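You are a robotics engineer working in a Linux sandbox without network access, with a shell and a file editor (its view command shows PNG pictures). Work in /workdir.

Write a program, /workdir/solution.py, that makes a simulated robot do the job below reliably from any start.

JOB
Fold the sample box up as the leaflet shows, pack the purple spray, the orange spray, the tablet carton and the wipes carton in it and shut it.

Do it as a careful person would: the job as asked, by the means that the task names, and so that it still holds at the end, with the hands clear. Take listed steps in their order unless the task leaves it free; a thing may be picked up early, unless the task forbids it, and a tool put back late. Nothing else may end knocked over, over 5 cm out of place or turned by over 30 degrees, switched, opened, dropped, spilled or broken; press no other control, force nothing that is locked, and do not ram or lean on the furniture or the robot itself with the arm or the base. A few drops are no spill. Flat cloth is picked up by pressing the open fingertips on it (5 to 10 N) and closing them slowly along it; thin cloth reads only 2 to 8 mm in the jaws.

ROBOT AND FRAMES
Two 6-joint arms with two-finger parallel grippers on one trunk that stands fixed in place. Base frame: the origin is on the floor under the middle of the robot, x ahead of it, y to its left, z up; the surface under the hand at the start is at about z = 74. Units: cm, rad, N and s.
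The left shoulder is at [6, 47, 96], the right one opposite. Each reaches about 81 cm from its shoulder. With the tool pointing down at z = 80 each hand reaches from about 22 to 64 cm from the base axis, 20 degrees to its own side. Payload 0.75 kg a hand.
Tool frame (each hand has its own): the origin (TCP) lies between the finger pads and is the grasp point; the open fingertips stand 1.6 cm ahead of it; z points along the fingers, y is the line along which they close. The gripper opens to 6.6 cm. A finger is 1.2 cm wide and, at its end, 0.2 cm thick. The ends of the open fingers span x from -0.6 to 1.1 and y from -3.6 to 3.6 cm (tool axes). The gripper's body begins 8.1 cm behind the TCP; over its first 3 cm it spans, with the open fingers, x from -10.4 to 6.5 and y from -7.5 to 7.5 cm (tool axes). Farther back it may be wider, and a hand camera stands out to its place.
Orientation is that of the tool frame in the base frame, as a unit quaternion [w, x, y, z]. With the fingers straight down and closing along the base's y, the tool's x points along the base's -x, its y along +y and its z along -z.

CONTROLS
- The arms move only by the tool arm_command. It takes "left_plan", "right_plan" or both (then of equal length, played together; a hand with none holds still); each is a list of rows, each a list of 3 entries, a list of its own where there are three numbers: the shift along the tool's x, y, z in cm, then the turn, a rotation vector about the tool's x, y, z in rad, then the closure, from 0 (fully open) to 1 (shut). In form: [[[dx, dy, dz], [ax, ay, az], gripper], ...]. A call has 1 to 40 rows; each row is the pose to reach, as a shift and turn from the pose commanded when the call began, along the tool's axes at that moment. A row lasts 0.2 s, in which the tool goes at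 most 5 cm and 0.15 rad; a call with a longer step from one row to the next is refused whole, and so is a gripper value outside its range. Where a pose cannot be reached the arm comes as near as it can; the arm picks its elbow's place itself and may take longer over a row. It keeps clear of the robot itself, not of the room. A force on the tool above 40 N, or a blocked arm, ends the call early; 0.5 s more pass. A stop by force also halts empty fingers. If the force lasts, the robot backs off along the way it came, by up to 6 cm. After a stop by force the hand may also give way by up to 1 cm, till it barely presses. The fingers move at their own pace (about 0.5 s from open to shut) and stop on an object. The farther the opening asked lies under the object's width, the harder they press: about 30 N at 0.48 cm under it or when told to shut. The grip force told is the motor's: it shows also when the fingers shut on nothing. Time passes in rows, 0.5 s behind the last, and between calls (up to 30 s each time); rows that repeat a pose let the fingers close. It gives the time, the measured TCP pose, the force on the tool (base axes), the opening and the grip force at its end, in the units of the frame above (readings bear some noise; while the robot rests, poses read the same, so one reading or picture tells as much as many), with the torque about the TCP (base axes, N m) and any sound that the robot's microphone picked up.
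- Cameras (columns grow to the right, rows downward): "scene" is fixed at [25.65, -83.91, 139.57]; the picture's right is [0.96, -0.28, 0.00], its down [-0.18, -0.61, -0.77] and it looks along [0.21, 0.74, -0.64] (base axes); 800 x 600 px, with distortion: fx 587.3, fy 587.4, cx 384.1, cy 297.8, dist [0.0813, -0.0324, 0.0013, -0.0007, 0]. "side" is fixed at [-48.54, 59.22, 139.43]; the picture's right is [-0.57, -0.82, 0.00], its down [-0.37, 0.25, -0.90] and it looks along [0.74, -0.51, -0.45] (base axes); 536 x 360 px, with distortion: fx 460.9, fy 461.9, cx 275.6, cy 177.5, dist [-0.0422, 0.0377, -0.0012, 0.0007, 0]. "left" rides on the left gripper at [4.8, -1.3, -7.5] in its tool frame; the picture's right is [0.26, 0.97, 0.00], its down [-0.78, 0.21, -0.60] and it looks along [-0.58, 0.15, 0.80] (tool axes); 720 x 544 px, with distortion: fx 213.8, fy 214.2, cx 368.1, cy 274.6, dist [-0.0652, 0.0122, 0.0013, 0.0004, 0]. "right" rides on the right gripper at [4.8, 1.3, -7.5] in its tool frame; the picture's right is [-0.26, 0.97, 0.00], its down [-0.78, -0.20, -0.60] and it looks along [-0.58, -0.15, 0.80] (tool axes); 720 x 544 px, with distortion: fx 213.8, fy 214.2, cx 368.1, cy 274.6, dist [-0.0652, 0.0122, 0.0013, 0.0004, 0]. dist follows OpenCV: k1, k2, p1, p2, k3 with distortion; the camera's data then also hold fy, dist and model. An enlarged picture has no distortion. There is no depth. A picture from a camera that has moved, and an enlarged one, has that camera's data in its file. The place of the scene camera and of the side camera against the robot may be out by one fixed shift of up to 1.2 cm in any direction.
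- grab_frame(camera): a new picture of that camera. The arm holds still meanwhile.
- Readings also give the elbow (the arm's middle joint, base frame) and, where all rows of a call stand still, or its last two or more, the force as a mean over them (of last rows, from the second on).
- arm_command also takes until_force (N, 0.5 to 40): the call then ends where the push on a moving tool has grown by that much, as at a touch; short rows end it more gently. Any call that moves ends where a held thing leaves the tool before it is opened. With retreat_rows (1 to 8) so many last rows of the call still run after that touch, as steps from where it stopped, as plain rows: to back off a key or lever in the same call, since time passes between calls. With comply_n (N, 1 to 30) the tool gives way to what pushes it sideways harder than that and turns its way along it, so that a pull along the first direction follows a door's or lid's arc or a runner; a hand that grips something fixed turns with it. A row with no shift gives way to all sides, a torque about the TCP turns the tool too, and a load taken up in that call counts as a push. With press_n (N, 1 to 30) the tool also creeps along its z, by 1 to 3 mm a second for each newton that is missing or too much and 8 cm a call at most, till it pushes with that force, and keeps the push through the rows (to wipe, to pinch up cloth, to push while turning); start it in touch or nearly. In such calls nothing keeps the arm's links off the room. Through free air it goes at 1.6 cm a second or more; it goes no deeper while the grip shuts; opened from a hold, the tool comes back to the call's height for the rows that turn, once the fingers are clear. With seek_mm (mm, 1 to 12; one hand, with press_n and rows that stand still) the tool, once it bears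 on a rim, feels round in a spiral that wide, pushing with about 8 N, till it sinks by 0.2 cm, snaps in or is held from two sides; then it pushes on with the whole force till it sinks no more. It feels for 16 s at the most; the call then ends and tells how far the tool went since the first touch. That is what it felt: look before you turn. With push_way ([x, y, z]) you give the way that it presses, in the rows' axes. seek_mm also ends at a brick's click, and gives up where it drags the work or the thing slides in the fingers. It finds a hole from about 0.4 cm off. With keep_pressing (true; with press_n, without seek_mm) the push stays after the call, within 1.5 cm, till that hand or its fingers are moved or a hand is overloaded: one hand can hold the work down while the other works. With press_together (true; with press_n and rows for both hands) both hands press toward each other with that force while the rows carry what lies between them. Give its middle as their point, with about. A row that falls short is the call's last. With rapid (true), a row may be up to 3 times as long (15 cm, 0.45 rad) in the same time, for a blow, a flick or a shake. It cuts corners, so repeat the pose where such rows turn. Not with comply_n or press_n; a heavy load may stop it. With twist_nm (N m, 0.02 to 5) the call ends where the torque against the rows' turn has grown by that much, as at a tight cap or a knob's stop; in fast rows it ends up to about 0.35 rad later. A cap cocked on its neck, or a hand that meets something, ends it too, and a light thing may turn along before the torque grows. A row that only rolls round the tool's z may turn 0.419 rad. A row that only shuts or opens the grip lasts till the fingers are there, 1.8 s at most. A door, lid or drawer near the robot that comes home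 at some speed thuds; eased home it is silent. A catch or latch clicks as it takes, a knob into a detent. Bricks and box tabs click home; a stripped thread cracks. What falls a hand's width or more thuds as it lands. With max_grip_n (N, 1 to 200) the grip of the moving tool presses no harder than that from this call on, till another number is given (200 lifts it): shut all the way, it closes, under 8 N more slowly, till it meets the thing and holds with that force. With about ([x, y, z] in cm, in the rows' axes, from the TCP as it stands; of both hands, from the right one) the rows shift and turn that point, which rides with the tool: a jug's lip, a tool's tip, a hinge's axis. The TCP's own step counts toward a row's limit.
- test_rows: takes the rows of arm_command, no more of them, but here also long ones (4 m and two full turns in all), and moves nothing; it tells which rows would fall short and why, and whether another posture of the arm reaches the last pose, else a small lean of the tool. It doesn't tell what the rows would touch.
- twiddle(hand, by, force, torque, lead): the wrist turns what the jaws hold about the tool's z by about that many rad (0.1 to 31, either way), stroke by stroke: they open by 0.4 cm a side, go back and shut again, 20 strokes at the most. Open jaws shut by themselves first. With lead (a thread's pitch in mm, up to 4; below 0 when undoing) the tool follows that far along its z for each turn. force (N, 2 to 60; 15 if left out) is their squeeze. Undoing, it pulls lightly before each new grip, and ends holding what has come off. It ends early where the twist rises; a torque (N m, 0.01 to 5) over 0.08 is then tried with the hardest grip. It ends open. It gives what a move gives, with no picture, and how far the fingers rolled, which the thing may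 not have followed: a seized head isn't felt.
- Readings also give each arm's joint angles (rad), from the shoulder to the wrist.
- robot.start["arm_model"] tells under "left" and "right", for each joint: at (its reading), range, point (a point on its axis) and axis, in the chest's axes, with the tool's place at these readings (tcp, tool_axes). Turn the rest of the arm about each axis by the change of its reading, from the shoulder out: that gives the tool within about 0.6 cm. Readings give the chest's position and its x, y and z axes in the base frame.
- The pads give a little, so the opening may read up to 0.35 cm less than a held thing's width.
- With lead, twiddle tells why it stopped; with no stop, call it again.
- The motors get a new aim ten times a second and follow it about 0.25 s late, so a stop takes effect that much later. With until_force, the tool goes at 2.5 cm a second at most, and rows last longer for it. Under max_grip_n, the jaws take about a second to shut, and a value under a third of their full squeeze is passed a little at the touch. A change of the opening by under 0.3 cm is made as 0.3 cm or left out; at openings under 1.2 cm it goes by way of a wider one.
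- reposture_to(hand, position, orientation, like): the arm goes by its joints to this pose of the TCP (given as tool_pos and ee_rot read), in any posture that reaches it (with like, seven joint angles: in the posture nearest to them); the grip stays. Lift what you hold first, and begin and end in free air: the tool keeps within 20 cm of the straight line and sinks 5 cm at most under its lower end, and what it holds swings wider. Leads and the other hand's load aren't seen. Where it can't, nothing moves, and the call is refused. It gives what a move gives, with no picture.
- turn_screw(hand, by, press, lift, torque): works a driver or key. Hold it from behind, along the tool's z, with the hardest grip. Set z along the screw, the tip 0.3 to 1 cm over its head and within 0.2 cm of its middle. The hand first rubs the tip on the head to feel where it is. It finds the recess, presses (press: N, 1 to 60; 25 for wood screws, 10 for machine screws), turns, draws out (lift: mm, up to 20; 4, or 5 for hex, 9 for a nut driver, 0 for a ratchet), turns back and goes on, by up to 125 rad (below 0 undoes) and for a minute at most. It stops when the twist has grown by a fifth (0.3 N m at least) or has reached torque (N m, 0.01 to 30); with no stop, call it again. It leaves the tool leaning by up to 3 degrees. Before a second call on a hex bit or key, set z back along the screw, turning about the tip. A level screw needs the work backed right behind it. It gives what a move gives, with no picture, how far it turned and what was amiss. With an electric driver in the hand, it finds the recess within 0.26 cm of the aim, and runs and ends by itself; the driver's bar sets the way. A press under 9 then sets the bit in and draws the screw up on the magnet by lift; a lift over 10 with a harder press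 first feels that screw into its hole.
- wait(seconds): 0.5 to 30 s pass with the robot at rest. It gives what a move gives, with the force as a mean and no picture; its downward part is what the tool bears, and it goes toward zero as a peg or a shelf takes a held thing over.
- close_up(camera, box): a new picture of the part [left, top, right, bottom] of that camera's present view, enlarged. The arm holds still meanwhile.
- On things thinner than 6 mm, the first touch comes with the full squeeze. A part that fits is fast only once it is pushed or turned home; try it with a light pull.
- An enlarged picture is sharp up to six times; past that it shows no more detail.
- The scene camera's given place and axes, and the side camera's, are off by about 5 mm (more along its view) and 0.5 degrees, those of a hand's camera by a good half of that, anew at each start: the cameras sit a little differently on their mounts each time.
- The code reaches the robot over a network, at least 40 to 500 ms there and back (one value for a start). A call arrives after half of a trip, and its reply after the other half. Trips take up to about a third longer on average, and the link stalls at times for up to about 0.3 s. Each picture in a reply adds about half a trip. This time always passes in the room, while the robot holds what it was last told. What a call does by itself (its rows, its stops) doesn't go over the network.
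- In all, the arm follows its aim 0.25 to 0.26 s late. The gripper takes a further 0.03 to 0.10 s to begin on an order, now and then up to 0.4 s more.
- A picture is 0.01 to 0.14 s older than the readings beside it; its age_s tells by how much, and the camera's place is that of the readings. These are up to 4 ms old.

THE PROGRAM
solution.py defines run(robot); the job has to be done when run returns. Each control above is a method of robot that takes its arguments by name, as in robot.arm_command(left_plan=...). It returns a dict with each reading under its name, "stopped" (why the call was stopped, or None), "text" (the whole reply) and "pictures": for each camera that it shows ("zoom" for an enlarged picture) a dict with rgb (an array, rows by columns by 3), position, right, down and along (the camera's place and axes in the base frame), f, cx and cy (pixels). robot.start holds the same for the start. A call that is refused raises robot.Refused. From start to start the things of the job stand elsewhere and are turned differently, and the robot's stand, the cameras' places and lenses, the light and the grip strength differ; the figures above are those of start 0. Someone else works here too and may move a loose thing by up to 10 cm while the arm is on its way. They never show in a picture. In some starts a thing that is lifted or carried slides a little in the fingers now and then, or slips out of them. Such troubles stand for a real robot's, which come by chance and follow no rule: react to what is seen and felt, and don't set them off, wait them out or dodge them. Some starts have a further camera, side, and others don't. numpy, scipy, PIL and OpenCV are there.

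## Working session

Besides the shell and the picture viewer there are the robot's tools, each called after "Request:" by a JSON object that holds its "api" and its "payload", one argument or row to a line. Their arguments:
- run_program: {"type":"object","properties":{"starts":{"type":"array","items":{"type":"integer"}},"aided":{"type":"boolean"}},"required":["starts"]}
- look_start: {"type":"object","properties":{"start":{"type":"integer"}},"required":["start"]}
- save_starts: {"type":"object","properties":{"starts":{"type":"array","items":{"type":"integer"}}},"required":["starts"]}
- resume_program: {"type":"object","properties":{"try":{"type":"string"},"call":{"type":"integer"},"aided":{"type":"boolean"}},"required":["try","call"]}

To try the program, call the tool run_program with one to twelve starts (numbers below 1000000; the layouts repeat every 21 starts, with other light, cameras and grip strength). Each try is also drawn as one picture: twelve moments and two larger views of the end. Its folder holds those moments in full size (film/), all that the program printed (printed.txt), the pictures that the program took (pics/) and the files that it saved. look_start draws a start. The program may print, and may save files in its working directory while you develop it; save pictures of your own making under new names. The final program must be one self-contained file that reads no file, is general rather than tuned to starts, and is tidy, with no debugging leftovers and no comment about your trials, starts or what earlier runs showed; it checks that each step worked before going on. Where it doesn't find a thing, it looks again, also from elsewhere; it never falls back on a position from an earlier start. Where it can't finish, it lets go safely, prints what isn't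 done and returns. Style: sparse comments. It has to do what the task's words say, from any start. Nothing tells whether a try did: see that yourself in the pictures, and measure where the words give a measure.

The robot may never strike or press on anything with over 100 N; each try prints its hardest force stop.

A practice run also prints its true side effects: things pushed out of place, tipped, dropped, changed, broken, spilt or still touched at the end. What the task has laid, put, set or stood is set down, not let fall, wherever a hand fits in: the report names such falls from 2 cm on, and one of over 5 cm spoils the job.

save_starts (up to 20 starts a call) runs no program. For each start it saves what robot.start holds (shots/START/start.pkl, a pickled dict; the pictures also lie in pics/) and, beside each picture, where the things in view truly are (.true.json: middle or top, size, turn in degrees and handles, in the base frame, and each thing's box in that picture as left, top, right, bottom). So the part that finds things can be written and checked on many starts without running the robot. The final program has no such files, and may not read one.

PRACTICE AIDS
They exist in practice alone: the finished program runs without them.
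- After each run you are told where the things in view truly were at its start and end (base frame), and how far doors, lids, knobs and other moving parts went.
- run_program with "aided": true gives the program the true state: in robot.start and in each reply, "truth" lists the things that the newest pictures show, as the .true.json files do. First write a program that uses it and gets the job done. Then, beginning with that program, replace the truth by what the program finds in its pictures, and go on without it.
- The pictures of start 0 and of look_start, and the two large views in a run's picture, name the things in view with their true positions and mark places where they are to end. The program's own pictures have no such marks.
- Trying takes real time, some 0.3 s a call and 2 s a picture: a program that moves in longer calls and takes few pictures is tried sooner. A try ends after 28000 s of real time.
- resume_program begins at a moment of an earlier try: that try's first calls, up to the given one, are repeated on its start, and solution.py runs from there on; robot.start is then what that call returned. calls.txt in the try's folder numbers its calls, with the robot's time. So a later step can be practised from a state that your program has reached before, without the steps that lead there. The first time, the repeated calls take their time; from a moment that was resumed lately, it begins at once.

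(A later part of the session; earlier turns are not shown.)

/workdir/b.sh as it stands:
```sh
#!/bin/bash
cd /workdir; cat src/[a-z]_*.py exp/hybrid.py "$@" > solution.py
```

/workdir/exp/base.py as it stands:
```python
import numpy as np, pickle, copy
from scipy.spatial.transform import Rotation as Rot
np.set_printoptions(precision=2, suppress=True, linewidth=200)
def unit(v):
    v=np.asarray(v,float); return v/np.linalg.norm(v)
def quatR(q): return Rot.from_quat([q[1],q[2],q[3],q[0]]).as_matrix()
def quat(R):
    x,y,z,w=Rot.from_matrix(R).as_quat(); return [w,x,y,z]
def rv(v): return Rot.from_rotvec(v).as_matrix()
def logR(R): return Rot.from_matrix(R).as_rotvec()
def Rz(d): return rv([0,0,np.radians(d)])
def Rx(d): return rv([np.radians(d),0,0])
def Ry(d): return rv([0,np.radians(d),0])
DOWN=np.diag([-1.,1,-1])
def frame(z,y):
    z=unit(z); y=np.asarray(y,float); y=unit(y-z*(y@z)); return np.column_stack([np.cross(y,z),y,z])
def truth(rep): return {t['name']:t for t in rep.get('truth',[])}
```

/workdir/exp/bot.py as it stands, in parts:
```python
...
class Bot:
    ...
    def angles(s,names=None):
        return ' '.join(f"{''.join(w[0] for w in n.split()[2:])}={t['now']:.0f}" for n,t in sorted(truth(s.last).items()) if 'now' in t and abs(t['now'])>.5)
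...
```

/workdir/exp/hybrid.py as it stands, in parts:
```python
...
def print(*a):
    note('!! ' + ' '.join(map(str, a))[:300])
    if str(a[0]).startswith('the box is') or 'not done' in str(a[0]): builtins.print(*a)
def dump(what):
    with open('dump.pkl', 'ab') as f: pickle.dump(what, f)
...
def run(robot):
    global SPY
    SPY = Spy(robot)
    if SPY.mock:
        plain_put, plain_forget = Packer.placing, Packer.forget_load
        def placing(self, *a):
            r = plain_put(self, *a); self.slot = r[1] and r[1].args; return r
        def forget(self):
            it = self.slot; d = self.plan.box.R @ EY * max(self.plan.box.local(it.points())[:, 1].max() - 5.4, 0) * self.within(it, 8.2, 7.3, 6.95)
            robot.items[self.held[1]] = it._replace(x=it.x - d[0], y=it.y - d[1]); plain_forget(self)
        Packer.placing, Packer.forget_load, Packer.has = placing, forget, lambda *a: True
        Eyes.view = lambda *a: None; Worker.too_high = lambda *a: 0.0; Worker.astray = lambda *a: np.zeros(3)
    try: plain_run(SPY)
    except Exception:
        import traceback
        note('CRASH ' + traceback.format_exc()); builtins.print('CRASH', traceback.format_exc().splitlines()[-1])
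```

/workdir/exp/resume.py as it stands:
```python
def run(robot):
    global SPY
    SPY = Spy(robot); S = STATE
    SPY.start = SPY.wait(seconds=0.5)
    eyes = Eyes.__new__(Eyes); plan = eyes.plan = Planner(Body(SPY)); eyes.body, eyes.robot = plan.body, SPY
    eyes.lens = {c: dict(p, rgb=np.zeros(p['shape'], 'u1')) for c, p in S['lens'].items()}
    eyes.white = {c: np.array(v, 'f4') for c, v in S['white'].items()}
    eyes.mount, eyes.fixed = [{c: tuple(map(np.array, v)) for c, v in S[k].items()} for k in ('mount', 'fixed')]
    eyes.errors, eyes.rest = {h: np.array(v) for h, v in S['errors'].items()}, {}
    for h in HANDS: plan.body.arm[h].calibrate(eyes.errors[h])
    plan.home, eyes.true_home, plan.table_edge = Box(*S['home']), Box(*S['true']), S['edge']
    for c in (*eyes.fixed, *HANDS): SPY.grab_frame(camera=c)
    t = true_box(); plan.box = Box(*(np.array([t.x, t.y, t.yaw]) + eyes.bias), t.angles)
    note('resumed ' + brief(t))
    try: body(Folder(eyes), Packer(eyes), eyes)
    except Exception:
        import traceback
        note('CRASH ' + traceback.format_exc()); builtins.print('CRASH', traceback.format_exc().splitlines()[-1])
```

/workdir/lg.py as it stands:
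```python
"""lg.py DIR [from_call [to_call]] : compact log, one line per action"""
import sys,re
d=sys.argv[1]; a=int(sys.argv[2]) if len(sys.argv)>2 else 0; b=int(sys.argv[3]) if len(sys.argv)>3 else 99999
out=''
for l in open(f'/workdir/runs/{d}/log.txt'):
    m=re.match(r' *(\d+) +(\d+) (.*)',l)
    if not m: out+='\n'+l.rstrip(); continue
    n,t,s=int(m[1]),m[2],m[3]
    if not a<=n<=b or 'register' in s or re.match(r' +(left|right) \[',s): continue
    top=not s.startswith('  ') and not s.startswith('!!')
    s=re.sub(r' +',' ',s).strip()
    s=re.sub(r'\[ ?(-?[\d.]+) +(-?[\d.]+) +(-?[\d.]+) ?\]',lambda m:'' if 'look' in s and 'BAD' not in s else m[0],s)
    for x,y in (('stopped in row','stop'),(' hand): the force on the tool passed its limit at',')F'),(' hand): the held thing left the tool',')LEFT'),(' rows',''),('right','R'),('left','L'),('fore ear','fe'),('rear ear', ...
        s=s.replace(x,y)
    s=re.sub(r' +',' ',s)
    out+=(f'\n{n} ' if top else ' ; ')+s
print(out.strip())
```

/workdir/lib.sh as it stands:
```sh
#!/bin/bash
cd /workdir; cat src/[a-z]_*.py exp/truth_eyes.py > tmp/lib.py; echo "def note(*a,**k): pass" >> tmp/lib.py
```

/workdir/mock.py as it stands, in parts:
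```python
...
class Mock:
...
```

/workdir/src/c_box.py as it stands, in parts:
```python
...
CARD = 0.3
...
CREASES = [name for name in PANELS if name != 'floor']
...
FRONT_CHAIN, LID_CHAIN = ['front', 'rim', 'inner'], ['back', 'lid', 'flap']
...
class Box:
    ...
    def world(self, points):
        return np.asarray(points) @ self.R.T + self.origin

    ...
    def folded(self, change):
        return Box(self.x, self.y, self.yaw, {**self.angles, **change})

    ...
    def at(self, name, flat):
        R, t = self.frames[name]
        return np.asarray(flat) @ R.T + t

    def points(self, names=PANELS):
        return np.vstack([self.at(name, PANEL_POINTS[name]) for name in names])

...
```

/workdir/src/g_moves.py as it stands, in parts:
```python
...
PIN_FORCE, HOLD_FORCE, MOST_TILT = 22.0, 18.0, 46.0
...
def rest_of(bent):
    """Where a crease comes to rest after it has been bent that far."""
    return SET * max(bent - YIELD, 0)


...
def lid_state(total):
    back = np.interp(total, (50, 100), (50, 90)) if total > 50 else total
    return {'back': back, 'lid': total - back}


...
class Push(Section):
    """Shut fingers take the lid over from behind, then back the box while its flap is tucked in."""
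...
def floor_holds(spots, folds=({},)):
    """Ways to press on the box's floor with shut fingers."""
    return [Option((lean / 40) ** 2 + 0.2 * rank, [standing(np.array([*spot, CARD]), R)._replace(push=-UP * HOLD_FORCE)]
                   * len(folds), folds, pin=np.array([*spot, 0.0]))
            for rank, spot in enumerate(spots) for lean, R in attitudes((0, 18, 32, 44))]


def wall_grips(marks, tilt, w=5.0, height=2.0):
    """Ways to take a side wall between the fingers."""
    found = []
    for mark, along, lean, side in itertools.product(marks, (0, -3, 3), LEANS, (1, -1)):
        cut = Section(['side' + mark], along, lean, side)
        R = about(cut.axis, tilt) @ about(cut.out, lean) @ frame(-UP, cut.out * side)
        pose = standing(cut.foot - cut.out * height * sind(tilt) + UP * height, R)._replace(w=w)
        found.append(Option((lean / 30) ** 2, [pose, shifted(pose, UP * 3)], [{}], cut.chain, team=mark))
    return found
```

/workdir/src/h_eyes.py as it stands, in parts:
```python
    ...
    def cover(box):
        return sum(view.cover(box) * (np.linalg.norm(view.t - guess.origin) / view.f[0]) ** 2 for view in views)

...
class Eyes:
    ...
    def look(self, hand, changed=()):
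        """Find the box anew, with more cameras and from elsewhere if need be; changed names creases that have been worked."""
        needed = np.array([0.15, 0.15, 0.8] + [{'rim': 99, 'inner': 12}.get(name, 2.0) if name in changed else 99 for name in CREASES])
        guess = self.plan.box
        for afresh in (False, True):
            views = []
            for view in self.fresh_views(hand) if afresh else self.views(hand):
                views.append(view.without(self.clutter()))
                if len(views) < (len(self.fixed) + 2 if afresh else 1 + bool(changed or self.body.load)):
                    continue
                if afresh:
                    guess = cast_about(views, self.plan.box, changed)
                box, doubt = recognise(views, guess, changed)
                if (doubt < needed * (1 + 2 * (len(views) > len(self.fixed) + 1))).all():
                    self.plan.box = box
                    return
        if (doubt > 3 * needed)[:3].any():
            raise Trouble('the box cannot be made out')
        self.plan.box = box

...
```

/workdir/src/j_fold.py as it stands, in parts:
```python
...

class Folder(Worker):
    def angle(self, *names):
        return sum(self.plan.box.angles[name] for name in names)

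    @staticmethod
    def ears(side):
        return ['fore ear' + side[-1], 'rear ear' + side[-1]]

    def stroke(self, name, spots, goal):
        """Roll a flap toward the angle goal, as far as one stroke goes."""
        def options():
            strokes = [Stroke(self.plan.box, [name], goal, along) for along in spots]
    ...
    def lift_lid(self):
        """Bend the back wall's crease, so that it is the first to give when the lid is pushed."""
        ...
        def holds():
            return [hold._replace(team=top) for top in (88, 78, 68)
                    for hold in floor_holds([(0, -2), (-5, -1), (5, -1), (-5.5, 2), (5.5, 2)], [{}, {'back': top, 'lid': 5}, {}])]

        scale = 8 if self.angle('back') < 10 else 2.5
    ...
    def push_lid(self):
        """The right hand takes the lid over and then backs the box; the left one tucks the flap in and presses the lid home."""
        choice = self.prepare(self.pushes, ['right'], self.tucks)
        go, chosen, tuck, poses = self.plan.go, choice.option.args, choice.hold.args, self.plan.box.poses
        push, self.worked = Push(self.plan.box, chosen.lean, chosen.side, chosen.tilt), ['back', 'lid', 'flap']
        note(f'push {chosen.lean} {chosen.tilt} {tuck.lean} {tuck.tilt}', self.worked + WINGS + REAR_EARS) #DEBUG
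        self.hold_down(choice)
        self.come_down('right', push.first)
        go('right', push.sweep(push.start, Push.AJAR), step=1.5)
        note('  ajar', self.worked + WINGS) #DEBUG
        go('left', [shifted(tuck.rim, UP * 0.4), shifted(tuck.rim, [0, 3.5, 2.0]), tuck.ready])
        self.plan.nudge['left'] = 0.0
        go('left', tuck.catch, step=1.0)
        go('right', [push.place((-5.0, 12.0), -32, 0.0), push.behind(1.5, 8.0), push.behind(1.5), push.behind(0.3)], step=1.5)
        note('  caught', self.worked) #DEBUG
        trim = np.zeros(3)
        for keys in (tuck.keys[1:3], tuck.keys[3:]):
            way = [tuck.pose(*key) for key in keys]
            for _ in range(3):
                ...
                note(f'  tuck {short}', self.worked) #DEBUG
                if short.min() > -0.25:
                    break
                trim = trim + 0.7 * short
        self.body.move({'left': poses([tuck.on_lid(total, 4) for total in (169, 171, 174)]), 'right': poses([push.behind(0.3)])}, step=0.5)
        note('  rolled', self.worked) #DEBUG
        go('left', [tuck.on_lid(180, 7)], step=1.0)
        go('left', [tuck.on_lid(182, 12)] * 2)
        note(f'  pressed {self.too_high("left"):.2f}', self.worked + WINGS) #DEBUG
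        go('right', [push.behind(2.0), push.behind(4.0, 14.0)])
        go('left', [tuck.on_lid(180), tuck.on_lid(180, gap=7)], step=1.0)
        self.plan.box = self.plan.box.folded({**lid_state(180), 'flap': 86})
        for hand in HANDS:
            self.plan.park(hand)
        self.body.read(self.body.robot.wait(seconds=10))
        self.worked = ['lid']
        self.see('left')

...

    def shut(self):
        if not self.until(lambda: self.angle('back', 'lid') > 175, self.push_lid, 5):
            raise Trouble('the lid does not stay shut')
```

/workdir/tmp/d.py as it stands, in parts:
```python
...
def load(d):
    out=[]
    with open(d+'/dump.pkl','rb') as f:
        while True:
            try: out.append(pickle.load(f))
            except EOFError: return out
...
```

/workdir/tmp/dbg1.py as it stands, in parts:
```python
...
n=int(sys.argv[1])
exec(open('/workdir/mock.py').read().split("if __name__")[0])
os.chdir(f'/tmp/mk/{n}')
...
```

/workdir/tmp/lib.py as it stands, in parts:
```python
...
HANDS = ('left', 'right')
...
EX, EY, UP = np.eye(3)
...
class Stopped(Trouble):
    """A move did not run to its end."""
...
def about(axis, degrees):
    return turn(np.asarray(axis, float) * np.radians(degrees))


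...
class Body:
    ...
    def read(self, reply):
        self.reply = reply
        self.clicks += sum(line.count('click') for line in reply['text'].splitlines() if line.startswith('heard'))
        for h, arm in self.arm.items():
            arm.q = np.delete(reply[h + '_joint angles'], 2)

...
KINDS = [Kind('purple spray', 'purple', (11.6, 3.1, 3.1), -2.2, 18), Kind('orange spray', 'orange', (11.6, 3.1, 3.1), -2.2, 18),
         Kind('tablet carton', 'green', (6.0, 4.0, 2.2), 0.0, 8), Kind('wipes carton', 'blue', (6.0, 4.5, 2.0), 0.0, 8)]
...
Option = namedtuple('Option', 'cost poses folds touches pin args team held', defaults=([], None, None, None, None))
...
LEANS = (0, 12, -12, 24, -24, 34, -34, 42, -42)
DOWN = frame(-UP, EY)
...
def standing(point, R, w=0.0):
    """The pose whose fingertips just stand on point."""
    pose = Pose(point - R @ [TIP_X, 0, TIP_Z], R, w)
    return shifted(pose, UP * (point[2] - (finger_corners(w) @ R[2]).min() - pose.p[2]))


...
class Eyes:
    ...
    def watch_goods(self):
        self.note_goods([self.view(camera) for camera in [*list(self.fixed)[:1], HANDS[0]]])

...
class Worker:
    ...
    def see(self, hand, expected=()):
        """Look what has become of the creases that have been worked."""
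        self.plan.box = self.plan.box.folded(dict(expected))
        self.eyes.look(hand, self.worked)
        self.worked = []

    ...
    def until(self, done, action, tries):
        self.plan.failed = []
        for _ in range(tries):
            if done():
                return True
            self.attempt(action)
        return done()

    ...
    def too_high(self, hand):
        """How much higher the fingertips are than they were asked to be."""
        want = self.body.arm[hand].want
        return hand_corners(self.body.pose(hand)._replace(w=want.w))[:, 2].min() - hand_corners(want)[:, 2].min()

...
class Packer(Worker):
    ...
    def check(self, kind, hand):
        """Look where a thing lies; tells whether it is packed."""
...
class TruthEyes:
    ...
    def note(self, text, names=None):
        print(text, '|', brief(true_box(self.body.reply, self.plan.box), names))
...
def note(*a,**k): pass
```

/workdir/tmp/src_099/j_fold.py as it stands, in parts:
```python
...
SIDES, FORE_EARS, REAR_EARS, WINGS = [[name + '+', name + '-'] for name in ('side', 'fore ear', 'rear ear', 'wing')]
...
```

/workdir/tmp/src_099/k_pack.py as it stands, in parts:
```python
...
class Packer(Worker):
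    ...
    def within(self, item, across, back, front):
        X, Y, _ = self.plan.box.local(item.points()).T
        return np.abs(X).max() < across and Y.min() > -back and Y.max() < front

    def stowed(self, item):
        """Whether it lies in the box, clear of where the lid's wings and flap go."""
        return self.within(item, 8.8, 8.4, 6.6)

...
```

```bash
cd /workdir && cat > tmp/ed.py <<'EOF'
def sub(f,a,b):
    s=open(f).read(); assert s.count(a)==1,(f,a,s.count(a)); open(f,'w').write(s.replace(a,b))
EOF
python3 - <<'EOF'
from tmp.ed import sub
sub('src/g_moves.py','''def wall_grips(''','''def wall_holds(box, folds):
    """Ways to press crosswise on the top of a side wall with shut fingers."""
    found = []
    for (name, sign), along, lean, spin in itertools.product(zip(SIDES, (1, -1)), (0, 3), LEANS, (0, 180)):
        pose = standing(box.at(name, [14.42 * sign, along, CARD / 2]), about(EX, lean) @ about(UP, spin) @ DOWN)
        found.append(Option((lean / 40) ** 2 + along / 10, [pose._replace(push=-UP * HOLD_FORCE)] * len(folds), folds, [name]))
    return found


def wall_grips(''')
sub('src/j_fold.py','''            return [hold._replace(team=top) for top in (88, 78, 68)
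                    for hold in floor_holds([(0, -2), (-5, -1), (5, -1), (-5.5, 2), (5.5, 2)], [{}, {'back': top, 'lid': 5}, {}])]
''','''            ways, where = (wall_holds, self.plan.box) if self.plan.packed else (floor_holds, [(0, -2), (-5, -1), (5, -1), (-5.5, 2), (5.5, 2)])
            return [hold._replace(team=top) for top in (88, 78, 68) for hold in ways(where, [{}, {'back': top, 'lid': 5}, {}])]
''')
sub('src/j_fold.py','''        push, self.worked = Push(self.plan.box, chosen.lean, chosen.side, chosen.tilt), ['back', 'lid', 'flap']
''','''        push, self.worked = Push(self.plan.box, chosen.lean, chosen.side, chosen.tilt), LID_CHAIN
''')
sub('src/j_fold.py','''        note('  ajar', self.worked + WINGS) #DEBUG
''','''        ajar = self.plan.box.folded(lid_state(Push.AJAR))
        gain = sum(view.cover(ajar) - view.cover(self.plan.box) for view in map(self.eyes.view, [*self.eyes.fixed, *HANDS]))
        note(f'  ajar {gain:.0f}', self.worked + WINGS) #DEBUG
        if push.start < 90 and gain < 0:
            raise Stopped('the lid has not come over')
        self.plan.box = self.plan.box.folded({name: max(rest_of(ajar.angles[name]), self.angle(name)) for name in ('back', 'lid')})
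''')
sub('src/j_fold.py','''        note(f'  pressed {self.too_high("left"):.2f}', self.worked + WINGS) #DEBUG
''','''        note(f'  pressed {self.too_high("left"):.2f}', self.worked + WINGS) #DEBUG
        self.lid_home = self.too_high('left') < 0.6
''')
sub('src/j_fold.py','''    def shut(self):
        if not self.until(lambda: self.angle('back', 'lid') > 175, self.push_lid, 5):
''','''    def close_lid(self):
        self.worked = LID_CHAIN
        self.see(HANDS[0])
        if self.angle('back', 'lid') < 15:
            self.lift_lid()
        else:
            self.push_lid()

    def shut(self):
        if not self.until(lambda: self.lid_home and self.angle('back', 'lid') > 175, self.close_lid, 7):
''')
sub('src/j_fold.py','''class Folder(Worker):
''','''class Folder(Worker):
    lid_home = False

''')
sub('src/k_pack.py','self.within(item, 8.8, 8.4, 6.6)','self.within(item, 8.8, 9.2, 6.6)')
sub('src/h_eyes.py','''            views = []
            for view in self.fresh_views''','''            views, changed = [], [name for name in CREASES if name in changed or afresh and name == 'back' and 'lid' in changed]
            for view in self.fresh_views''')
EOF
grep -n "self.worked = \|self.worked +=" src/*.py | head -30; grep -n "push 0\|check wipes\|check tablet" runs/099_start36/log.txt; sed -n '1480,1496p' runs/099_start36/calls.txt | cut -c1-120; ls exp; cat exp/slip.py | head -30
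```

```text
src/i_work.py:8:        self.chosen, self.worked = (HANDS[1], DOWN), []
src/i_work.py:14:        self.worked = []
src/i_work.py:31:            self.worked = list(unsure)
src/i_work.py:136:            self.worked = ['side' + option.team] if self.plan.box.angles['front'] < 80 else []
src/j_fold.py:25:        self.worked = [name] + self.ears(name) * bool(name in SIDES and stroke.bent > 135)
src/j_fold.py:80:        before, self.worked = self.plan.box, [PANELS[ear].parent, ear]
src/j_fold.py:108:        grip, self.worked = option.poses[0], [side] + self.ears(side)
src/j_fold.py:123:        self.worked = FRONT_CHAIN + SIDES
src/j_fold.py:150:        self.worked = FRONT_CHAIN + SIDES
src/j_fold.py:170:                self.worked = []
src/j_fold.py:203:        lift, self.worked = Lift(self.plan.box, *choice.option.args), ['back', 'lid']
src/j_fold.py:223:        push, self.worked = Push(self.plan.box, chosen.lean, chosen.side, chosen.tilt), LID_CHAIN
src/j_fold.py:263:        self.worked = ['lid']
src/j_fold.py:283:        self.worked = LID_CHAIN
215:1326 1621   check tablet carton False [20.61 17.6   0.3 ] 50 | err 0.6,-0.2,0 true 44.0,26.9,75.1,-106 tilt 0
220:1349 1640   check tablet carton False [17.16 12.24  0.3 ] 47 | err 0.7,-0.3,-1 true 42.9,20.9,75.1,-107 tilt 0
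228:1390 1684   check tablet carton True [-3.73  1.81  0.3 ] -91 | err 0.5,-0.3,-2 true 28.5,2.5,75.4,-65 tilt 0
229:1391 1684   check wipes carton False [27.44  5.23  0.3 ] -58 | err 0.4,-0.7,-1 true 55.6,18.9,75.0,148 tilt 0
237:1430 1721   check wipes carton True [3.96 1.97 0.3 ] 92 | err 0.6,-0.3,1 true 35.3,5.9,75.3,115 tilt 0
248:1475 1762   check tablet carton True [-3.63  2.53  0.3 ] 87 | err 0.5,-0.2,-2 true 28.4,3.0,75.4,-66 tilt 0
249:1476 1762   check wipes carton True [4.1  3.32 0.3 ] 86 | err 0.5,0.5,-2 true 35.1,6.3,75.3,113 tilt 0
251:1491 1779 push 0 -45 12 -46 | (32.8,2.2,25) back=7 lid=-2 flap=63 rear ear+=94 rear ear-=89 wing+=86 wing-=90
1480 1766.6 s test_rows
1481 1769.5 s arm_command
1482 1770.5 s reposture_to
1483 1770.7 s test_rows
1484 1773.8 s arm_command
1485 1774.0 s grab_frame
1486 1775.2 s reposture_to
1487 1775.4 s test_rows
1488 1776.7 s arm_command
1489 1777.7 s reposture_to
1490 1777.9 s test_rows
1491 1779.2 s arm_command
1492 1779.4 s test_rows
1493 1780.7 s arm_command
1494 1781.0 s test_rows
1495 1782.5 s arm_command
1496 1782.7 s test_rows
base.py
bot.py
d1.py
e1.py
e10.py
e11.py
e12.py
e13.py
e2.py
e3.py
e4.py
e5.py
e6.py
e7.py
e8.py
e9.py
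flat1.py
hybrid.py
kin.py
m1.py
m10.py
m11.py
m12.py
m13.py
m14.py
m15.py
m16.py
m17.py
m2.py
m3.py
m4.py
m5.py
m6.py
m7.py
m8.py
m9.py
r1.py
r2.py
raw.py
resume.py
slip.py
trial.py
truth_eyes.py

Folder.fold = lambda self: None
def exp_pack(self):
    plan = self.plan
    self.eyes.watch_goods()
    for n, squeeze in enumerate([28, 28, 28, 28, 14, 14, 14, 14]):
        kind0 = KINDS[n % 2]; kind = kind0._replace(squeeze=squeeze); KINDS[n % 2] = kind
        plan.goods = {k: v for k, v in plan.goods.items() if k.name != kind.name}
        note(f'== squeeze {squeeze}')
        try:
            self.pick(kind)
            hand, _, grip = self.held
            up = plan.box.local_pose(self.body.arm[hand].want); up = shifted(up, -UP * plan.nudge[hand])
            note(f'  top op {self.body.opening(hand)} {self.body.squeeze(hand)}', item=self.last_item)
            plan.go(hand, [shifted(up, UP * 2), up] * 3, 1.0)
            note(f'  carried op {self.body.opening(hand)} {self.body.squeeze(hand)}', item=self.last_item)
            pose = self.last_pose
            plan.go(hand, [shifted(pose, UP * 1.5)], 2.0); plan.go(hand, [shifted(pose, UP * 0.1)], 0.5)
            self.forget_load()
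            plan.go(hand, [shifted(pose, UP * 0.1)] * 4 + [shifted(pose, UP * 8)])
        except Trouble as why:
            print(why); self.forget_load(); self.get_clear('left')
        plan.go('left', [plan.box.local_pose(self.body.pose('left'))._replace(w=OPEN)], max_grip_n=200)
        self.eyes.watch_goods()
    raise Trouble('experiment over')
Packer.pack = exp_pack
plain_approach = Packer.approach
def approach(self, item, grip, roll):
    r = plain_approach(item, grip, roll); self.last_item, self.last_pose = item, self.plan.box.local_pose(r[1]); return r
Packer.approach = approach
```

```bash
cd /workdir && python3 - <<'EOF'
from tmp.ed import sub
sub('exp/hybrid.py',"Eyes.view = lambda *a: None;","Eyes.view = lambda *a: type('V', (), {'cover': lambda *a: 0})();")
EOF
cat > tmp/body_shut.py <<'EOF'
plain_note, ABORTS = note, ['  caught']
def note(text, *a, **k):
    plain_note(text, *a, **k)
    if ABORTS and text.startswith(ABORTS[0]):
        ABORTS.pop(0); raise Stopped('forced abort')
def body(folder, packer, eyes):
    eyes.watch_goods()
    for kind in KINDS: packer.check(kind, 'left')
    folder.shut()
    print('the box is folded, packed and shut')
EOF
./lib.sh; PYTHONPATH=$PYTHONPATH:. python3 mkres.py 099_start36 tmp/body_shut.py; python3 -c "import solution"
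```

```text
(no output)
```

Request:
{"api": "resume_program", "payload": {
  "try": "099_start36",
  "call": 1476,
  "aided": true
}}

```text
start 36: the program ran to its end; ended at 2076 s after 268 calls; force stops 1, the hardest at 40 N; side effects: none; picture: runs/100_start36/film.png
truly, at the start (base frame, cm): sample box middle [35.9, -3.9, 74.1], turned 152.0 degrees; purple spray middle [28.4, 19.5, 76.1], turned 67.0 degrees; sample box inside top [35.8, -4.1, 74.3], turned 152.0 degrees; orange spray middle [30.9, 25.3, 76.1], turned 67.0 degrees; tablet carton middle [44.0, 26.9, 75.1], turned -106.0 degrees; wipes carton middle [55.6, 18.9, 75.0], turned 148.0 degrees; sample box front wall middle [40.8, 5.4, 74.1], turned to -0.0 degrees (shut 90.0, open 0.0); sample box right side middle [25.2, 1.7, 74.1], turned to 0.0 degrees (shut 90.0, open 0.0); sample box back wall middle [30.9, -13.3, 74.1], turned to -0.0 degrees (shut 90.0, open 0.0); sample box wall top middle [42.1, 7.9, 74.1], turned to -0.0 degrees (shut 90.0, open 0.0); sample box left side middle [46.5, -9.6, 74.1], turned to 0.0 degrees (shut 90.0, open 0.0); sample box right front ear middle [30.2, 11.2, 74.1], turned to -0.0 degrees (shut 90.0, open 0.0); sample box inner wall middle [43.4, 10.2, 74.1], turned to -0.0 degrees (shut 90.0, open 0.0); sample box right back ear middle [20.3, -7.6, 74.1], turned to 0.0 degrees (shut 90.0, open 0.0); sample box left front ear middle [51.5, -0.1, 74.1], turned to -0.0 degrees (shut 90.0, open 0.0); sample box left back ear middle [41.6, -18.8, 74.1], turned to 0.0 degrees (shut 90.0, open 0.0)
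truly, at the end (base frame, cm): sample box middle [32.7, 2.3, 74.1], turned -154.0 degrees; purple spray middle [36.5, -2.2, 75.9], turned -62.0 degrees; sample box inside top [32.8, 2.2, 74.3], turned -154.0 degrees; orange spray middle [35.3, 1.6, 75.8], turned 113.0 degrees; tablet carton middle [28.4, 3.1, 75.4], turned -65.0 degrees; wipes carton middle [35.0, 6.5, 75.3], turned 114.0 degrees; sample box left side middle [41.5, 6.5, 76.6], turned to 89.6 degrees (shut 90.0, open 0.0); sample box wall top middle [29.3, 9.4, 79.0], turned to 79.5 degrees (shut 90.0, open 0.0); sample box left front ear middle [35.4, 12.3, 76.6], turned to 89.6 degrees (shut 90.0, open 0.0); sample box left back ear middle [42.3, -1.5, 76.6], turned to 94.2 degrees (shut 90.0, open 0.0); sample box right front ear middle [23.3, 6.5, 76.5], turned to 89.6 degrees (shut 90.0, open 0.0); sample box right side middle [24.1, -1.8, 76.6], turned to 91.0 degrees (shut 90.0, open 0.0); sample box inner wall middle [29.5, 9.1, 76.7], turned to 99.5 degrees (shut 90.0, open 0.0); sample box front wall middle [29.2, 9.7, 76.6], turned to 89.5 degrees (shut 90.0, open 0.0); sample box right back ear middle [29.9, -7.7, 76.5], turned to 88.7 degrees (shut 90.0, open 0.0); sample box back wall middle [37.3, -7.2, 74.3], turned to 3.6 degrees (shut 90.0, open 0.0)
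truly, parts that move: sample box front wall turns from 90 (shut) to 0 (open) degrees: -0 at the start, -2.2 to 90.6 on the way, 89.5 at the end; sample box right side turns from 90 (shut) to 0 (open) degrees: 0 at the start, 0 to 161.6 on the way, 91 at the end; sample box back wall turns from 90 (shut) to 0 (open) degrees: -0 at the start, -0.3 to 25.5 on the way, 3.6 at the end; sample box wall top turns from 90 (shut) to 0 (open) degrees: -0 at the start, -0 to 97.4 on the way, 79.5 at the end; sample box left side turns from 90 (shut) to 0 (open) degrees: 0 at the start, 0 to 161.8 on the way, 89.6 at the end; sample box right front ear turns from 90 (shut) to 0 (open) degrees: -0 at the start, -78.9 to 168.6 on the way, 89.6 at the end; sample box inner wall turns from 90 (shut) to 0 (open) degrees: -0 at the start, -0 to 111.2 on the way, 99.5 at the end; sample box right back ear turns from 90 (shut) to 0 (open) degrees: 0 at the start, -78.9 to 169 on the way, 88.7 at the end
CRASH <run_path>.Trouble: the lid does not stay shut
```

```bash
cd /workdir && python3 lg.py 100_start36 | cut -c1-700 | head -30
```

```text
4 resumed (32.8,2.2,25) f90 rim80 i100 back7 lid-2 s+90 s-91 fe-90 re+94 re-89 ; check purple spray True [ 1.55 -5.91 0.3 ] -1 err 0.6,-0.5,-4 true 36.5,-2.3,75.8,27 tilt 90 ; check orange spray True [ 1.87 -1.84 0.3 ] -179 err 0.4,-0.4,4 true 35.3,1.5,75.8,202 tilt 90 ; check tablet carton True [-3.56 2.58 0.3 ] 89 err 0.5,-0.2,0 true 28.4,3.0,75.4,-66 tilt 0 ; check wipes carton True [4.17 3.12 0.3 ] 86 err 0.6,0.2,-2 true 35.1,6.3,75.3,113 tilt 0 ; lk5 {'rim': 6,'i': 5,'flap': 72,'fe+': -89} (32.8,2.2,25) back7 lid-2 flap0 ; lk4 {'rim': 6,'i': 7,'flap': 7,'fe+': -89,'w-': -90} (32.8,2.2,25)
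52 lift R ('-',1,88,42) ; mL-0.06 [-0.2 -0.1] ; top op 0.1 (32.8,2.2,25) back5 lid-2 re+94 re-89 w+0 w-91 ; lk4 {'rim': 5,'i': 6,'back': -4,'lid': 7,'flap': 7,'fe+': -89,'fe-': -5,'w-': -91} (32.8,2.3,25) back5 lid-2 ; lk3 {'rim': 6,'i': 5,'back': -5,'lid': 7,'flap': 8,'fe+': -89,'fe-': -5,'w-': -91} (32.8,2.3,25) back5 lid-2 flap63 ; !! no hand can get there ; lk1 {'f': -4,'rim': 5,'i': 5,'back': -5,'lid': 7,'flap': 9,'fe+': -89,'fe-': -5,'w-': -91} (32.8,2.3,25) ; lk3 {'rim': 6,'i': 5,'lid': 5,'flap': 11,'fe+': -89,'fe-': -5,'w-': -91} (32.8,2.3,25) back5 lid-2 flap63 ; lk4 {'rim': 6,'i': 7,'lid': 5,'flap': 7,'fe+': -89,'fe-': -5,'w-': -91} (32.8,2.3,25)
115 lift R ('-',1,88,42) ; mL-0.13 [-0.24 -0.12] ; top op 0.0 (32.8,2.2,25) back4 lid-2 re+94 re-89 w+0 w-91 ; lk4 {'rim': 5,'i': 6,'lid': 5,'flap': 8,'fe+': -89,'fe-': -5,'w-': -91} (32.8,2.3,25) back5 lid-2 ; lk3 {'rim': 6,'i': 5,'back': -4,'lid': 6,'flap': 9,'fe+': -89,'fe-': -5,'w-': -91} (32.8,2.3,25) back5 lid-2 flap62 ; !! no hand can get there ; lk1 {'f': -4,'rim': 5,'i': 5,'back': -4,'lid': 7,'flap': 11,'fe+': -89,'fe-': -5,'w-': -91} (32.8,2.3,25) ; lk3 {'rim': 6,'i': 5,'lid': 4,'flap': 11,'fe+': -89,'fe-': -5,'w-': -91} (32.8,2.3,25) back5 lid-2 flap62 ; lk4 {'rim': 6,'i': 7,'lid': 4,'flap': 7,'fe+': -89,'fe-': -5,'w-': -91} (32.8,2.3,25)
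178 lift R ('-',1,88,42) ; mL-0.10 [-0.2 -0.03] ; top op 0.0 (32.8,2.3,25) back4 lid-2 re+94 re-89 w+0 w-91 ; lk4 {'rim': 6,'i': 7,'lid': 4,'flap': 8,'fe+': -89,'fe-': -6,'w-': -91} (32.8,2.4,25) back4 lid-2 ; lk3 {'rim': 5,'i': 6,'lid': 5,'flap': 10,'fe+': -89,'fe-': -6,'w-': -91} (32.8,2.4,25) back4 lid-2 flap62 ; !! no hand can get there ; lk1 {'f': -4,'rim': 5,'i': 6,'lid': 5,'flap': 11,'fe+': -89,'fe-': -5,'w-': -91} (32.8,2.4,25) ; lk3 {'rim': 5,'i': 6,'lid': 5,'flap': 10,'fe+': -89,'fe-': -6,'w-': -91} (32.8,2.4,25) back4 lid-2 flap62 ; lk4 {'rim': 6,'i': 8,'lid': 5,'flap': 7,'fe+': -89,'fe-': -6,'w-': -91} (32.8,2.4,25)
241 lift R ('-',1,88,42) ; mL-0.16 [0.02 0.17] ; top op 0.0 (32.8,2.3,25) back3 lid-2 re+94 re-89 w+0 w-91 ; lk4 {'rim': 5,'i': 7,'lid': 5,'flap': 7,'fe+': -89,'fe-': -6,'w-': -91} (32.7,2.3,26) back4 lid-2
268 CRASH Traceback (most recent call last):
  File "solution.py", line 2497, in run
    try: body(Folder(eyes), Packer(eyes), eyes)
         ~~~~^^^^^^^^^^^^^^^^^^^^^^^^^^^^^^^^^^
  File "solution.py", line 2509, in body
    folder.shut()
    ~~~~~~~~~~~^^
  File "solution.py", line 2118, in shut
    raise Trouble('the lid does not stay shut')
<run_path>.Trouble: the lid does not stay shut
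```

```bash
cd /workdir && sed -i "s/^    eyes.watch_goods()/    eyes.plan.box = eyes.plan.box.folded({'wing+': 86, 'wing-': 90, 'flap': 63, 'fore ear+': 90, 'fore ear-': 90}); eyes.watch_goods()/" tmp/body_shut.py && PYTHONPATH=$PYTHONPATH:. python3 mkres.py 099_start36 tmp/body_shut.py; python3 -c "import solution"
```

```text
(no output)
```

Request:
{"api": "resume_program", "payload": {
  "try": "099_start36",
  "call": 1476,
  "aided": true
}}

```text
start 36: the program ran to its end; ended at 1974 s after 165 calls; force stops 0; side effects: none; picture: runs/101_start36/film.png
truly, at the start (base frame, cm): sample box middle [35.9, -3.9, 74.1], turned 152.0 degrees; purple spray middle [28.4, 19.5, 76.1], turned 67.0 degrees; sample box inside top [35.8, -4.1, 74.3], turned 152.0 degrees; orange spray middle [30.9, 25.3, 76.1], turned 67.0 degrees; tablet carton middle [44.0, 26.9, 75.1], turned -106.0 degrees; wipes carton middle [55.6, 18.9, 75.0], turned 148.0 degrees; sample box front wall middle [40.8, 5.4, 74.1], turned to -0.0 degrees (shut 90.0, open 0.0); sample box right side middle [25.2, 1.7, 74.1], turned to 0.0 degrees (shut 90.0, open 0.0); sample box back wall middle [30.9, -13.3, 74.1], turned to -0.0 degrees (shut 90.0, open 0.0); sample box wall top middle [42.1, 7.9, 74.1], turned to -0.0 degrees (shut 90.0, open 0.0); sample box left side middle [46.5, -9.6, 74.1], turned to 0.0 degrees (shut 90.0, open 0.0); sample box right front ear middle [30.2, 11.2, 74.1], turned to -0.0 degrees (shut 90.0, open 0.0); sample box inner wall middle [43.4, 10.2, 74.1], turned to -0.0 degrees (shut 90.0, open 0.0); sample box right back ear middle [20.3, -7.6, 74.1], turned to 0.0 degrees (shut 90.0, open 0.0); sample box left front ear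 middle [51.5, -0.1, 74.1], turned to -0.0 degrees (shut 90.0, open 0.0); sample box left back ear middle [41.6, -18.8, 74.1], turned to 0.0 degrees (shut 90.0, open 0.0)
truly, at the end (base frame, cm): sample box middle [32.4, 2.8, 74.1], turned -156.0 degrees; purple spray middle [36.0, -2.0, 75.9], turned -64.0 degrees; orange spray middle [34.9, 1.9, 75.8], turned 111.0 degrees; tablet carton middle [28.1, 3.6, 75.4], turned -67.0 degrees; wipes carton middle [34.9, 6.8, 75.3], turned 112.0 degrees; bottle rest middle [29.8, 23.7, 74.6], turned 66.0 degrees; sample box wall top middle [29.3, 9.9, 79.0], turned to 85.7 degrees (shut 90.0, open 0.0); sample box front wall middle [29.1, 10.3, 76.6], turned to 89.4 degrees (shut 90.0, open 0.0); sample box inner wall middle [29.4, 9.6, 76.6], turned to 93.4 degrees (shut 90.0, open 0.0); sample box lid flap middle [29.6, 9.2, 76.4], turned to 85.6 degrees (shut 90.0, open 0.0); sample box right back ear middle [29.3, -7.2, 76.5], turned to 89.5 degrees (shut 90.0, open 0.0); folded teal t-shirt middle [42.6, -62.0, 76.9], turned -89.0 degrees; folded teal t-shirt middle [42.2, -61.8, 74.9], turned -91.0 degrees; sample box back wall middle [35.8, -4.8, 76.6], turned to 87.9 degrees (shut 90.0, open 0.0); sample box left side middle [41.3, 6.7, 76.6], turned to 89.6 degrees (shut 90.0, open 0.0); sample box lid middle [32.7, 2.1, 78.7], turned to 94.2 degrees (shut 90.0, open 0.0)
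truly, parts that move: sample box front wall turns from 90 (shut) to 0 (open) degrees: -0 at the start, -0 to 90.5 on the way, 89.4 at the end; sample box right side turns from 90 (shut) to 0 (open) degrees: 0 at the start, 0 to 91 on the way, 91 at the end; sample box back wall turns from 90 (shut) to 0 (open) degrees: -0 at the start, -0 to 90.5 on the way, 87.9 at the end; sample box wall top turns from 90 (shut) to 0 (open) degrees: -0 at the start, -0 to 85.7 on the way, 85.7 at the end; sample box left side turns from 90 (shut) to 0 (open) degrees: 0 at the start, 0 to 89.8 on the way, 89.6 at the end; sample box right front ear turns from 90 (shut) to 0 (open) degrees: -0 at the start, -0 to 90 on the way, 89.6 at the end; sample box inner wall turns from 90 (shut) to 0 (open) degrees: -0 at the start, -0 to 99.5 on the way, 93.4 at the end; sample box right back ear turns from 90 (shut) to 0 (open) degrees: 0 at the start, 0 to 90 on the way, 89.5 at the end
the box is folded, packed and shut
```

```bash
cd /workdir && python3 lg.py 101_start36 | cut -c1-900 | head -30
```

```text
4 resumed (32.8,2.2,25) f90 rim80 i100 back7 lid-2 s+90 s-91 re+94 re-89 w-90 ; check purple spray True [ 1.6 -5.87 0.3 ] 2 err 0.7,-0.4,-1 true 36.5,-2.3,75.8,27 tilt 90 ; check orange spray True [ 1.8 -1.96 0.3 ] -179 err 0.4,-0.6,4 true 35.3,1.5,75.8,202 tilt 90 ; check tablet carton True [-3.58 2.72 0.3 ] 89 err 0.5,-0.1,-1 true 28.4,3.0,75.4,-66 tilt 0 ; check wipes carton True [4.12 3.02 0.3 ] 88 err 0.6,0.1,-0 true 35.1,6.3,75.3,113 tilt 0 ; lk3 {'flap': 74,'fe+': 90,'fe-': 90,'w+': 85} (32.8,2.2,25) back7 lid-2 flap0 ; lk1 {'flap': 11,'fe+': 90,'fe-': 90} (32.8,2.2,25)
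36 lift R ('-',1,88,34) ; mL-0.08 [-0.03 0.03] ; top op 0.23 (32.7,2.3,24) back8 lid2 re+94 re-90 w+86 w-91 ; lk2 {'flap': 5,'fe+': 90,'fe-': 90} (32.6,2.4,24) back31 lid-0 ; lk3 {'rim': 6,'i': 4,'fe+': 87,'fe-': 90} (32.6,2.4,24) back31 lid-0 flap63 ; lk1 {'fe+': 88,'re+': -4} (32.6,2.4,24)
76 push 0 -55 12 -46 (32.6,2.4,24) back31 lid-0 flap63 re+94 re-89 w+86 w-89 ; mL0.02 [-0.09 -0.3 ] ; ajar 107577 (32.6,2.4,24) back90 lid59 flap63 w+87 w-89 ; caught (32.5,2.5,24) back90 lid62 flap69 ; !! forced abort ; lk3 {'i': 8,'back': -47,'fe+': 85} (32.5,2.5,24) back90 lid32 flap63 ; lk2 {'i': 8,'back': -49,'fe+': 85} (32.5,2.5,24) back90 lid32 flap63 ; lk1 {'i': 8,'fe+': 85} (32.5,2.5,24)
123 push 12 -55 12 -46 (32.5,2.5,24) back44 lid32 flap63 re+94 re-90 w+86 w-89 ; mL-0.09 [ 0.03 -0.36] ; ajar 99332 (32.5,2.5,24) back90 lid62 flap63 w+87 w-89 ; caught (32.5,2.5,24) back90 lid61 flap63 ; tuck [-0. 0. -0.18] (32.5,2.6,24) back90 lid65 flap102 ; tuck [ 0. 0. -0.02] (32.5,2.7,24) back90 lid77 flap102 ; rolled (32.4,2.8,24) back90 lid85 flap94 ; pressed -0.25 (32.4,2.8,24) back89 lid93 flap87 w+88 w-89 ; lk2 {'i': 11,'fe+': 85,'w+': -5} (32.4,2.8,24) lid94 ; !! the box is folded,packed and shut
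```

```bash
cd /workdir && cat mock.py mocks.sh; python3 - <<'EOF'
import json,glob
for n in range(20):
    T={}
    for f in glob.glob(f'shots/{n}/pics/*.true.json'):
        j=json.load(open(f)); 
        for t in (j if isinstance(j,list) else j.get('things',j)): T[t['name']]=t
    print(n,' '.join(f"{k[:6]}({T[k]['centre'][0]:.0f},{T[k]['centre'][1]:.0f},{T[k]['yaw']:.0f})" for k in ('sample box','bottle rest','purple spray','orange spray','tablet carton','wipes carton') if k in T))
EOF
```

```text
"""kinematics-only stand-in to catch crashes and reach errors: python3 mock.py START [start.pkl]"""
import sys,json,runpy,os,pickle
exec(open('/workdir/exp/base.py').read()); exec(open('/workdir/exp/kin.py').read())
class Mock:
    class Refused(Exception): pass
    def __init__(s,n):
        s.start=pickle.load(open(f'/workdir/shots/{n}/start.pkl','rb')); T={}
        for c in ['scene','left','right','side']:
            for t in json.load(open(f'/workdir/shots/{n}/pics/000_{c}.true.json'))['things']: T[t['name']]=t
        s.items={}; s.chaos=float(os.environ.get('CHAOS',0)); s.noise=1; np.random.seed(n+int(os.environ.get('SEED',0))); s.edge=[25,24,30,23.5,27.5,28.5,30,25,27.5,20.5,23.5,24,23,24,24,18,30,25,28.5,23.5][n]; s.start['truth']=list(T.values()); s.T=[]; s.t=0; s.K={h:Kin(h) for h in('left','right')}; s.calls=0
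        s.cmd={h:(np.array(s.start[h+'_tool_pos']),DOWN) for h in s.K}; s.q={h:joints(s.start,h) for h in s.K}; s.g={h:0 for h in s.K}
    def rep(s):
        s.calls+=1; r={'stopped':None,'text':'time','time_s':round(s.t,1),'truth':s.T,'pictures':{}}
        for h in s.K:
            q=s.q[h].copy(); q[1]+=0.018; p,R=s.K[h].fk(q)
            r.update({h+'_tool_pos':p.tolist(),h+'_ee_rot':quat(R),h+'_joint angles':np.insert(q,2,0).tolist(),h+'_force':[0,0,0],h+'_ft_torque':[0,0,0],h+'_opening':6.6*(1-s.g[h]),h+'_finger_force':0})
        return r
    def arm_command(s,left_plan=None,right_plan=None,**k):
        stop=np.random.rand()<s.chaos; cut=np.random.rand()
        for h,P in(('left',left_plan),('right',right_plan)):
            if not P: continue
            if stop: P=P[:int(len(P)*cut)+1]
            assert 1<=len(P)<=40; p0,R0=s.cmd[h]; pp,RR=p0,R0
            for d,a,g in P:
                p,R=p0+R0@d,R0@rv(a); assert 0<=g<=1
                if np.linalg.norm(p-pp)>5 or np.linalg.norm(logR(RR.T@R))>.15: raise s.Refused(f'step {np.linalg.norm(p-pp)} {np.linalg.norm(logR(RR.T@R))}')
                q=s.K[h].ik(p,R,s.q[h]); assert q is not None,(h,p); s.q[h]=q; pp,RR=p,R; s.g[h]=g
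            s.cmd[h]=(p,R); n=len(P)
        s.t+=n*.2+1; r=s.rep()
        if stop: r['stopped']='stopped: the force on the tool passed its limit at 40 N'
        return r
    def reposture_to(s,hand,position,orientation,like=None):
        s.cmd[hand]=(np.array(position),quatR(orientation)); s.q[hand]=s.K[hand].ik(*s.cmd[hand]); assert s.q[hand] is not None; s.t+=2; return s.rep()
    def test_rows(s,**k): return {'text':'ok'}
    def wait(s,seconds): s.t+=seconds; return s.rep()
    def grab_frame(s,camera): return {'pictures':{camera:s.start['pictures'][camera]},'truth':s.T}
    def close_up(s,camera,box): return {'pictures':{'zoom':s.start['pictures'][camera]},'truth':s.T}
if __name__=='__main__':
    m=Mock(int(sys.argv[1])); d='/tmp/mk/'+sys.argv[1]; os.makedirs(d,exist_ok=True); os.chdir(d); os.system('rm -f log.txt dump.pkl')
    runpy.run_path('/workdir/solution.py')['run'](m); print('mock ok',m.t,m.calls)
#!/bin/bash
cd /workdir; echo "$@" | tr ' ' '\n' | OMP_NUM_THREADS=1 OPENBLAS_NUM_THREADS=1 xargs -P 2 -I{} sh -c 'echo "{}: $(python3 mock.py {} 2>&1 | tail -3 | cut -c1-150 | tr "\n" " ") drags $(grep -c " drag " /tmp/mk/{}/log.txt) puts $(grep -c " put " /tmp/mk/{}/log.txt) !! $(grep -c "!!" /tmp/mk/{}/log.txt)"'
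0 sample(43,-14,165) bottle(34,18,-25) purple(32,20,-25) orange(37,17,-25) tablet(66,16,137) wipes (54,18,91)
1 sample(42,-8,175) bottle(37,23,-171) purple(40,24,-171) orange(34,23,-171) tablet(49,18,-111) wipes (59,28,-99)
2 sample(45,-5,-178) purple(37,22,-3) orange(44,22,-3) tablet(63,12,94) wipes (63,21,13)
3 sample(45,-18,-178) bottle(41,14,85) purple(40,11,85) orange(41,17,85) tablet(57,3,110) wipes (62,15,-139)
4 sample(45,-3,171) bottle(40,23,-76) purple(39,26,-76) orange(40,20,-76) tablet(54,25,130) wipes (67,22,-146)
5 sample(46,-3,-158) bottle(44,25,-8) purple(41,26,-8) orange(47,25,-8) tablet(71,25,-24) wipes (61,17,-103)
6 sample(48,-7,-165) bottle(39,21,92) purple(39,18,92) orange(39,24,92) tablet(72,23,26) wipes (59,25,72)
7 sample(42,-10,-173) bottle(35,22,-65) purple(34,25,-65) orange(36,19,-65) tablet(49,27,-71) wipes (54,17,-116)
8 sample(44,-7,161) bottle(40,23,-87) purple(40,26,-87) orange(41,20,-87) tablet(57,19,-26) wipes (67,27,-105)
9 sample(38,-9,176) bottle(27,23,-92) purple(28,26,-92) orange(27,20,-92) tablet(50,14,4) wipes (52,25,37)
10 sample(44,-10,-155) bottle(35,18,-131) purple(37,20,-131) orange(33,16,-131) tablet(49,20,-77) wipes (63,18,-163)
11 sample(46,-11,-154) bottle(35,17,-87) purple(35,20,-87) orange(36,14,-87) tablet(49,22,118) wipes (57,20,63)
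12 sample(43,-13,-166) bottle(36,17,-85) purple(36,21,-85) orange(36,14,-85) tablet(55,9,5) wipes (60,18,-99)
13 sample(43,-9,153) bottle(34,18,176) purple(38,18,176) orange(31,18,176) tablet(47,16,-169) wipes (61,21,-108)
14 sample(42,-19,169) bottle(36,17,-114) purple(37,20,-114) orange(35,14,-114) tablet(51,12,44) wipes (63,20,-109)
15 sample(36,-4,152) bottle(30,22,67) purple(28,20,67) orange(31,25,67) tablet(44,27,-106) wipes (56,19,148)
16 sample(41,-4,176) bottle(41,22,-79) purple(40,26,-78) orange(42,19,-78) tablet(55,23,-90) wipes (62,25,104)
17 sample(40,-8,154) bottle(39,18,-166) purple(42,19,-166) orange(36,17,-166) tablet(52,15,7) wipes (64,11,54)
18 sample(46,-5,-169) bottle(30,23,-77) purple(29,26,-77) orange(31,20,-77) tablet(42,28,-73) wipes (50,26,24)
19 sample(35,-7,-149) purple(34,24,180) orange(27,24,180) tablet(59,18,53) wipes (47,20,164)
```

```bash
cd /workdir && cat > fuzz.py <<'EOF'
"""random layouts in the kinematic mock: python3 fuzz.py SEED"""
import sys,os,runpy,copy
exec(open('/workdir/mock.py').read().split("if __name__")[0])
seed=int(sys.argv[1]); os.environ['SEED']=str(seed); m=Mock(0); rng=np.random.default_rng(seed); U=rng.uniform
S=runpy.run_path('/workdir/tmp/fuzz_solution.py'); from scipy.spatial import cKDTree
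T={t['name']:t for t in m.start['truth']}
while True:
    e=U(18,30); x=np.clip(e+U(12,21),35,48); y=U(-19,-3); yaw=U(-31,31)
    P=S['Box'](x,y,yaw).world(S['Box'](x,y,yaw).points())[:,:2]
    if P[:,0].min()>e-3: break
def free(Q,gap): return cKDTree(P).query(Q)[0].min()>gap
while True:
    rx,ry,ra=e+U(3,16),U(14,26),U(-180,180); c,s=np.cos(np.radians(ra)),np.sin(np.radians(ra))
    Q=np.array([(rx+a*c-b*s,ry+a*s+b*c) for a in np.linspace(-6.5,6.5,9) for b in np.linspace(-6.5,6.5,9)])
    if free(Q,1.5) and Q[:,0].min()>e-1: break
P=np.vstack([P,Q])
def put(n,x,y,a): T[n]['centre'][:2]=[float(x),float(y)]; T[n]['yaw']=float(a)
put('sample box',x,y,yaw+180); put('purple spray',rx+3.2*c,ry+3.2*s,ra); put('orange spray',rx-3.2*c,ry-3.2*s,ra)
for n in('tablet carton','wipes carton'):
    while True:
        cx,cy=e+U(12,44),U(0,31)
        if cx<73 and free([(cx,cy)],6.5): break
    put(n,cx,cy,U(-180,180)); P=np.vstack([P,[(cx+a,cy+b) for a in(-2,2) for b in(-2,2)]])
m.edge=e+U(-0.5,1)
d=f'/tmp/mk/f{seed}'; os.makedirs(d,exist_ok=True); os.chdir(d); os.system('rm -f log.txt dump.pkl')
print(f'edge {e:.0f} '+' '.join(f"{k[:3]}({T[k]['centre'][0]:.0f},{T[k]['centre'][1]:.0f},{T[k]['yaw']:.0f})" for k in ('sample box','purple spray','orange spray','tablet carton','wipes carton')))
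S['run'](m)
EOF
cat > fuzz.sh <<'EOF'
#!/bin/bash
cd /workdir; cat src/[a-z]_*.py exp/hybrid.py > tmp/fuzz_solution.py
echo "$@" | tr ' ' '\n' | OMP_NUM_THREADS=1 OPENBLAS_NUM_THREADS=1 xargs -P ${P:-2} -I{} sh -c 'echo "{}: $(python3 fuzz.py {} 2>&1 | tail -3 | cut -c1-150 | tr "\n" " ") drags $(grep -c " drag " /tmp/mk/f{}/log.txt) puts $(grep -c " put " /tmp/mk/f{}/log.txt) !! $(grep -c "!!" /tmp/mk/f{}/log.txt)"'
EOF
chmod +x fuzz.sh; ./b.sh; time ./fuzz.sh 1 2 3 4
```

```text
2: edge 23 sam(41,-12,188) pur(41,20,-39) ora(36,24,-39) tab(60,10,153) wip(57,26,52) the box is folded, packed and shut  drags 6 puts 4 !! 1
1: edge 24 sam(45,-17,208) pur(29,20,-170) ora(36,21,-170) tab(60,17,-61) wip(68,30,81) the box is folded, packed and shut  drags 7 puts 4 !! 1
3: edge 19 sam(35,-6,185) pur(27,24,164) ora(33,22,164) tab(60,18,-10) wip(56,1,75) the wipes carton is not packed; not done: packing it, shutting it  drags 9 puts 3 !! 13
4: edge 28 sam(45,-5,179) pur(34,24,174) ora(40,23,174) tab(52,30,154) wip(63,29,60) the box is folded, packed and shut  drags 5 puts 4 !! 1
real	0m52.383s
user	1m42.997s
sys	0m0.348s
```

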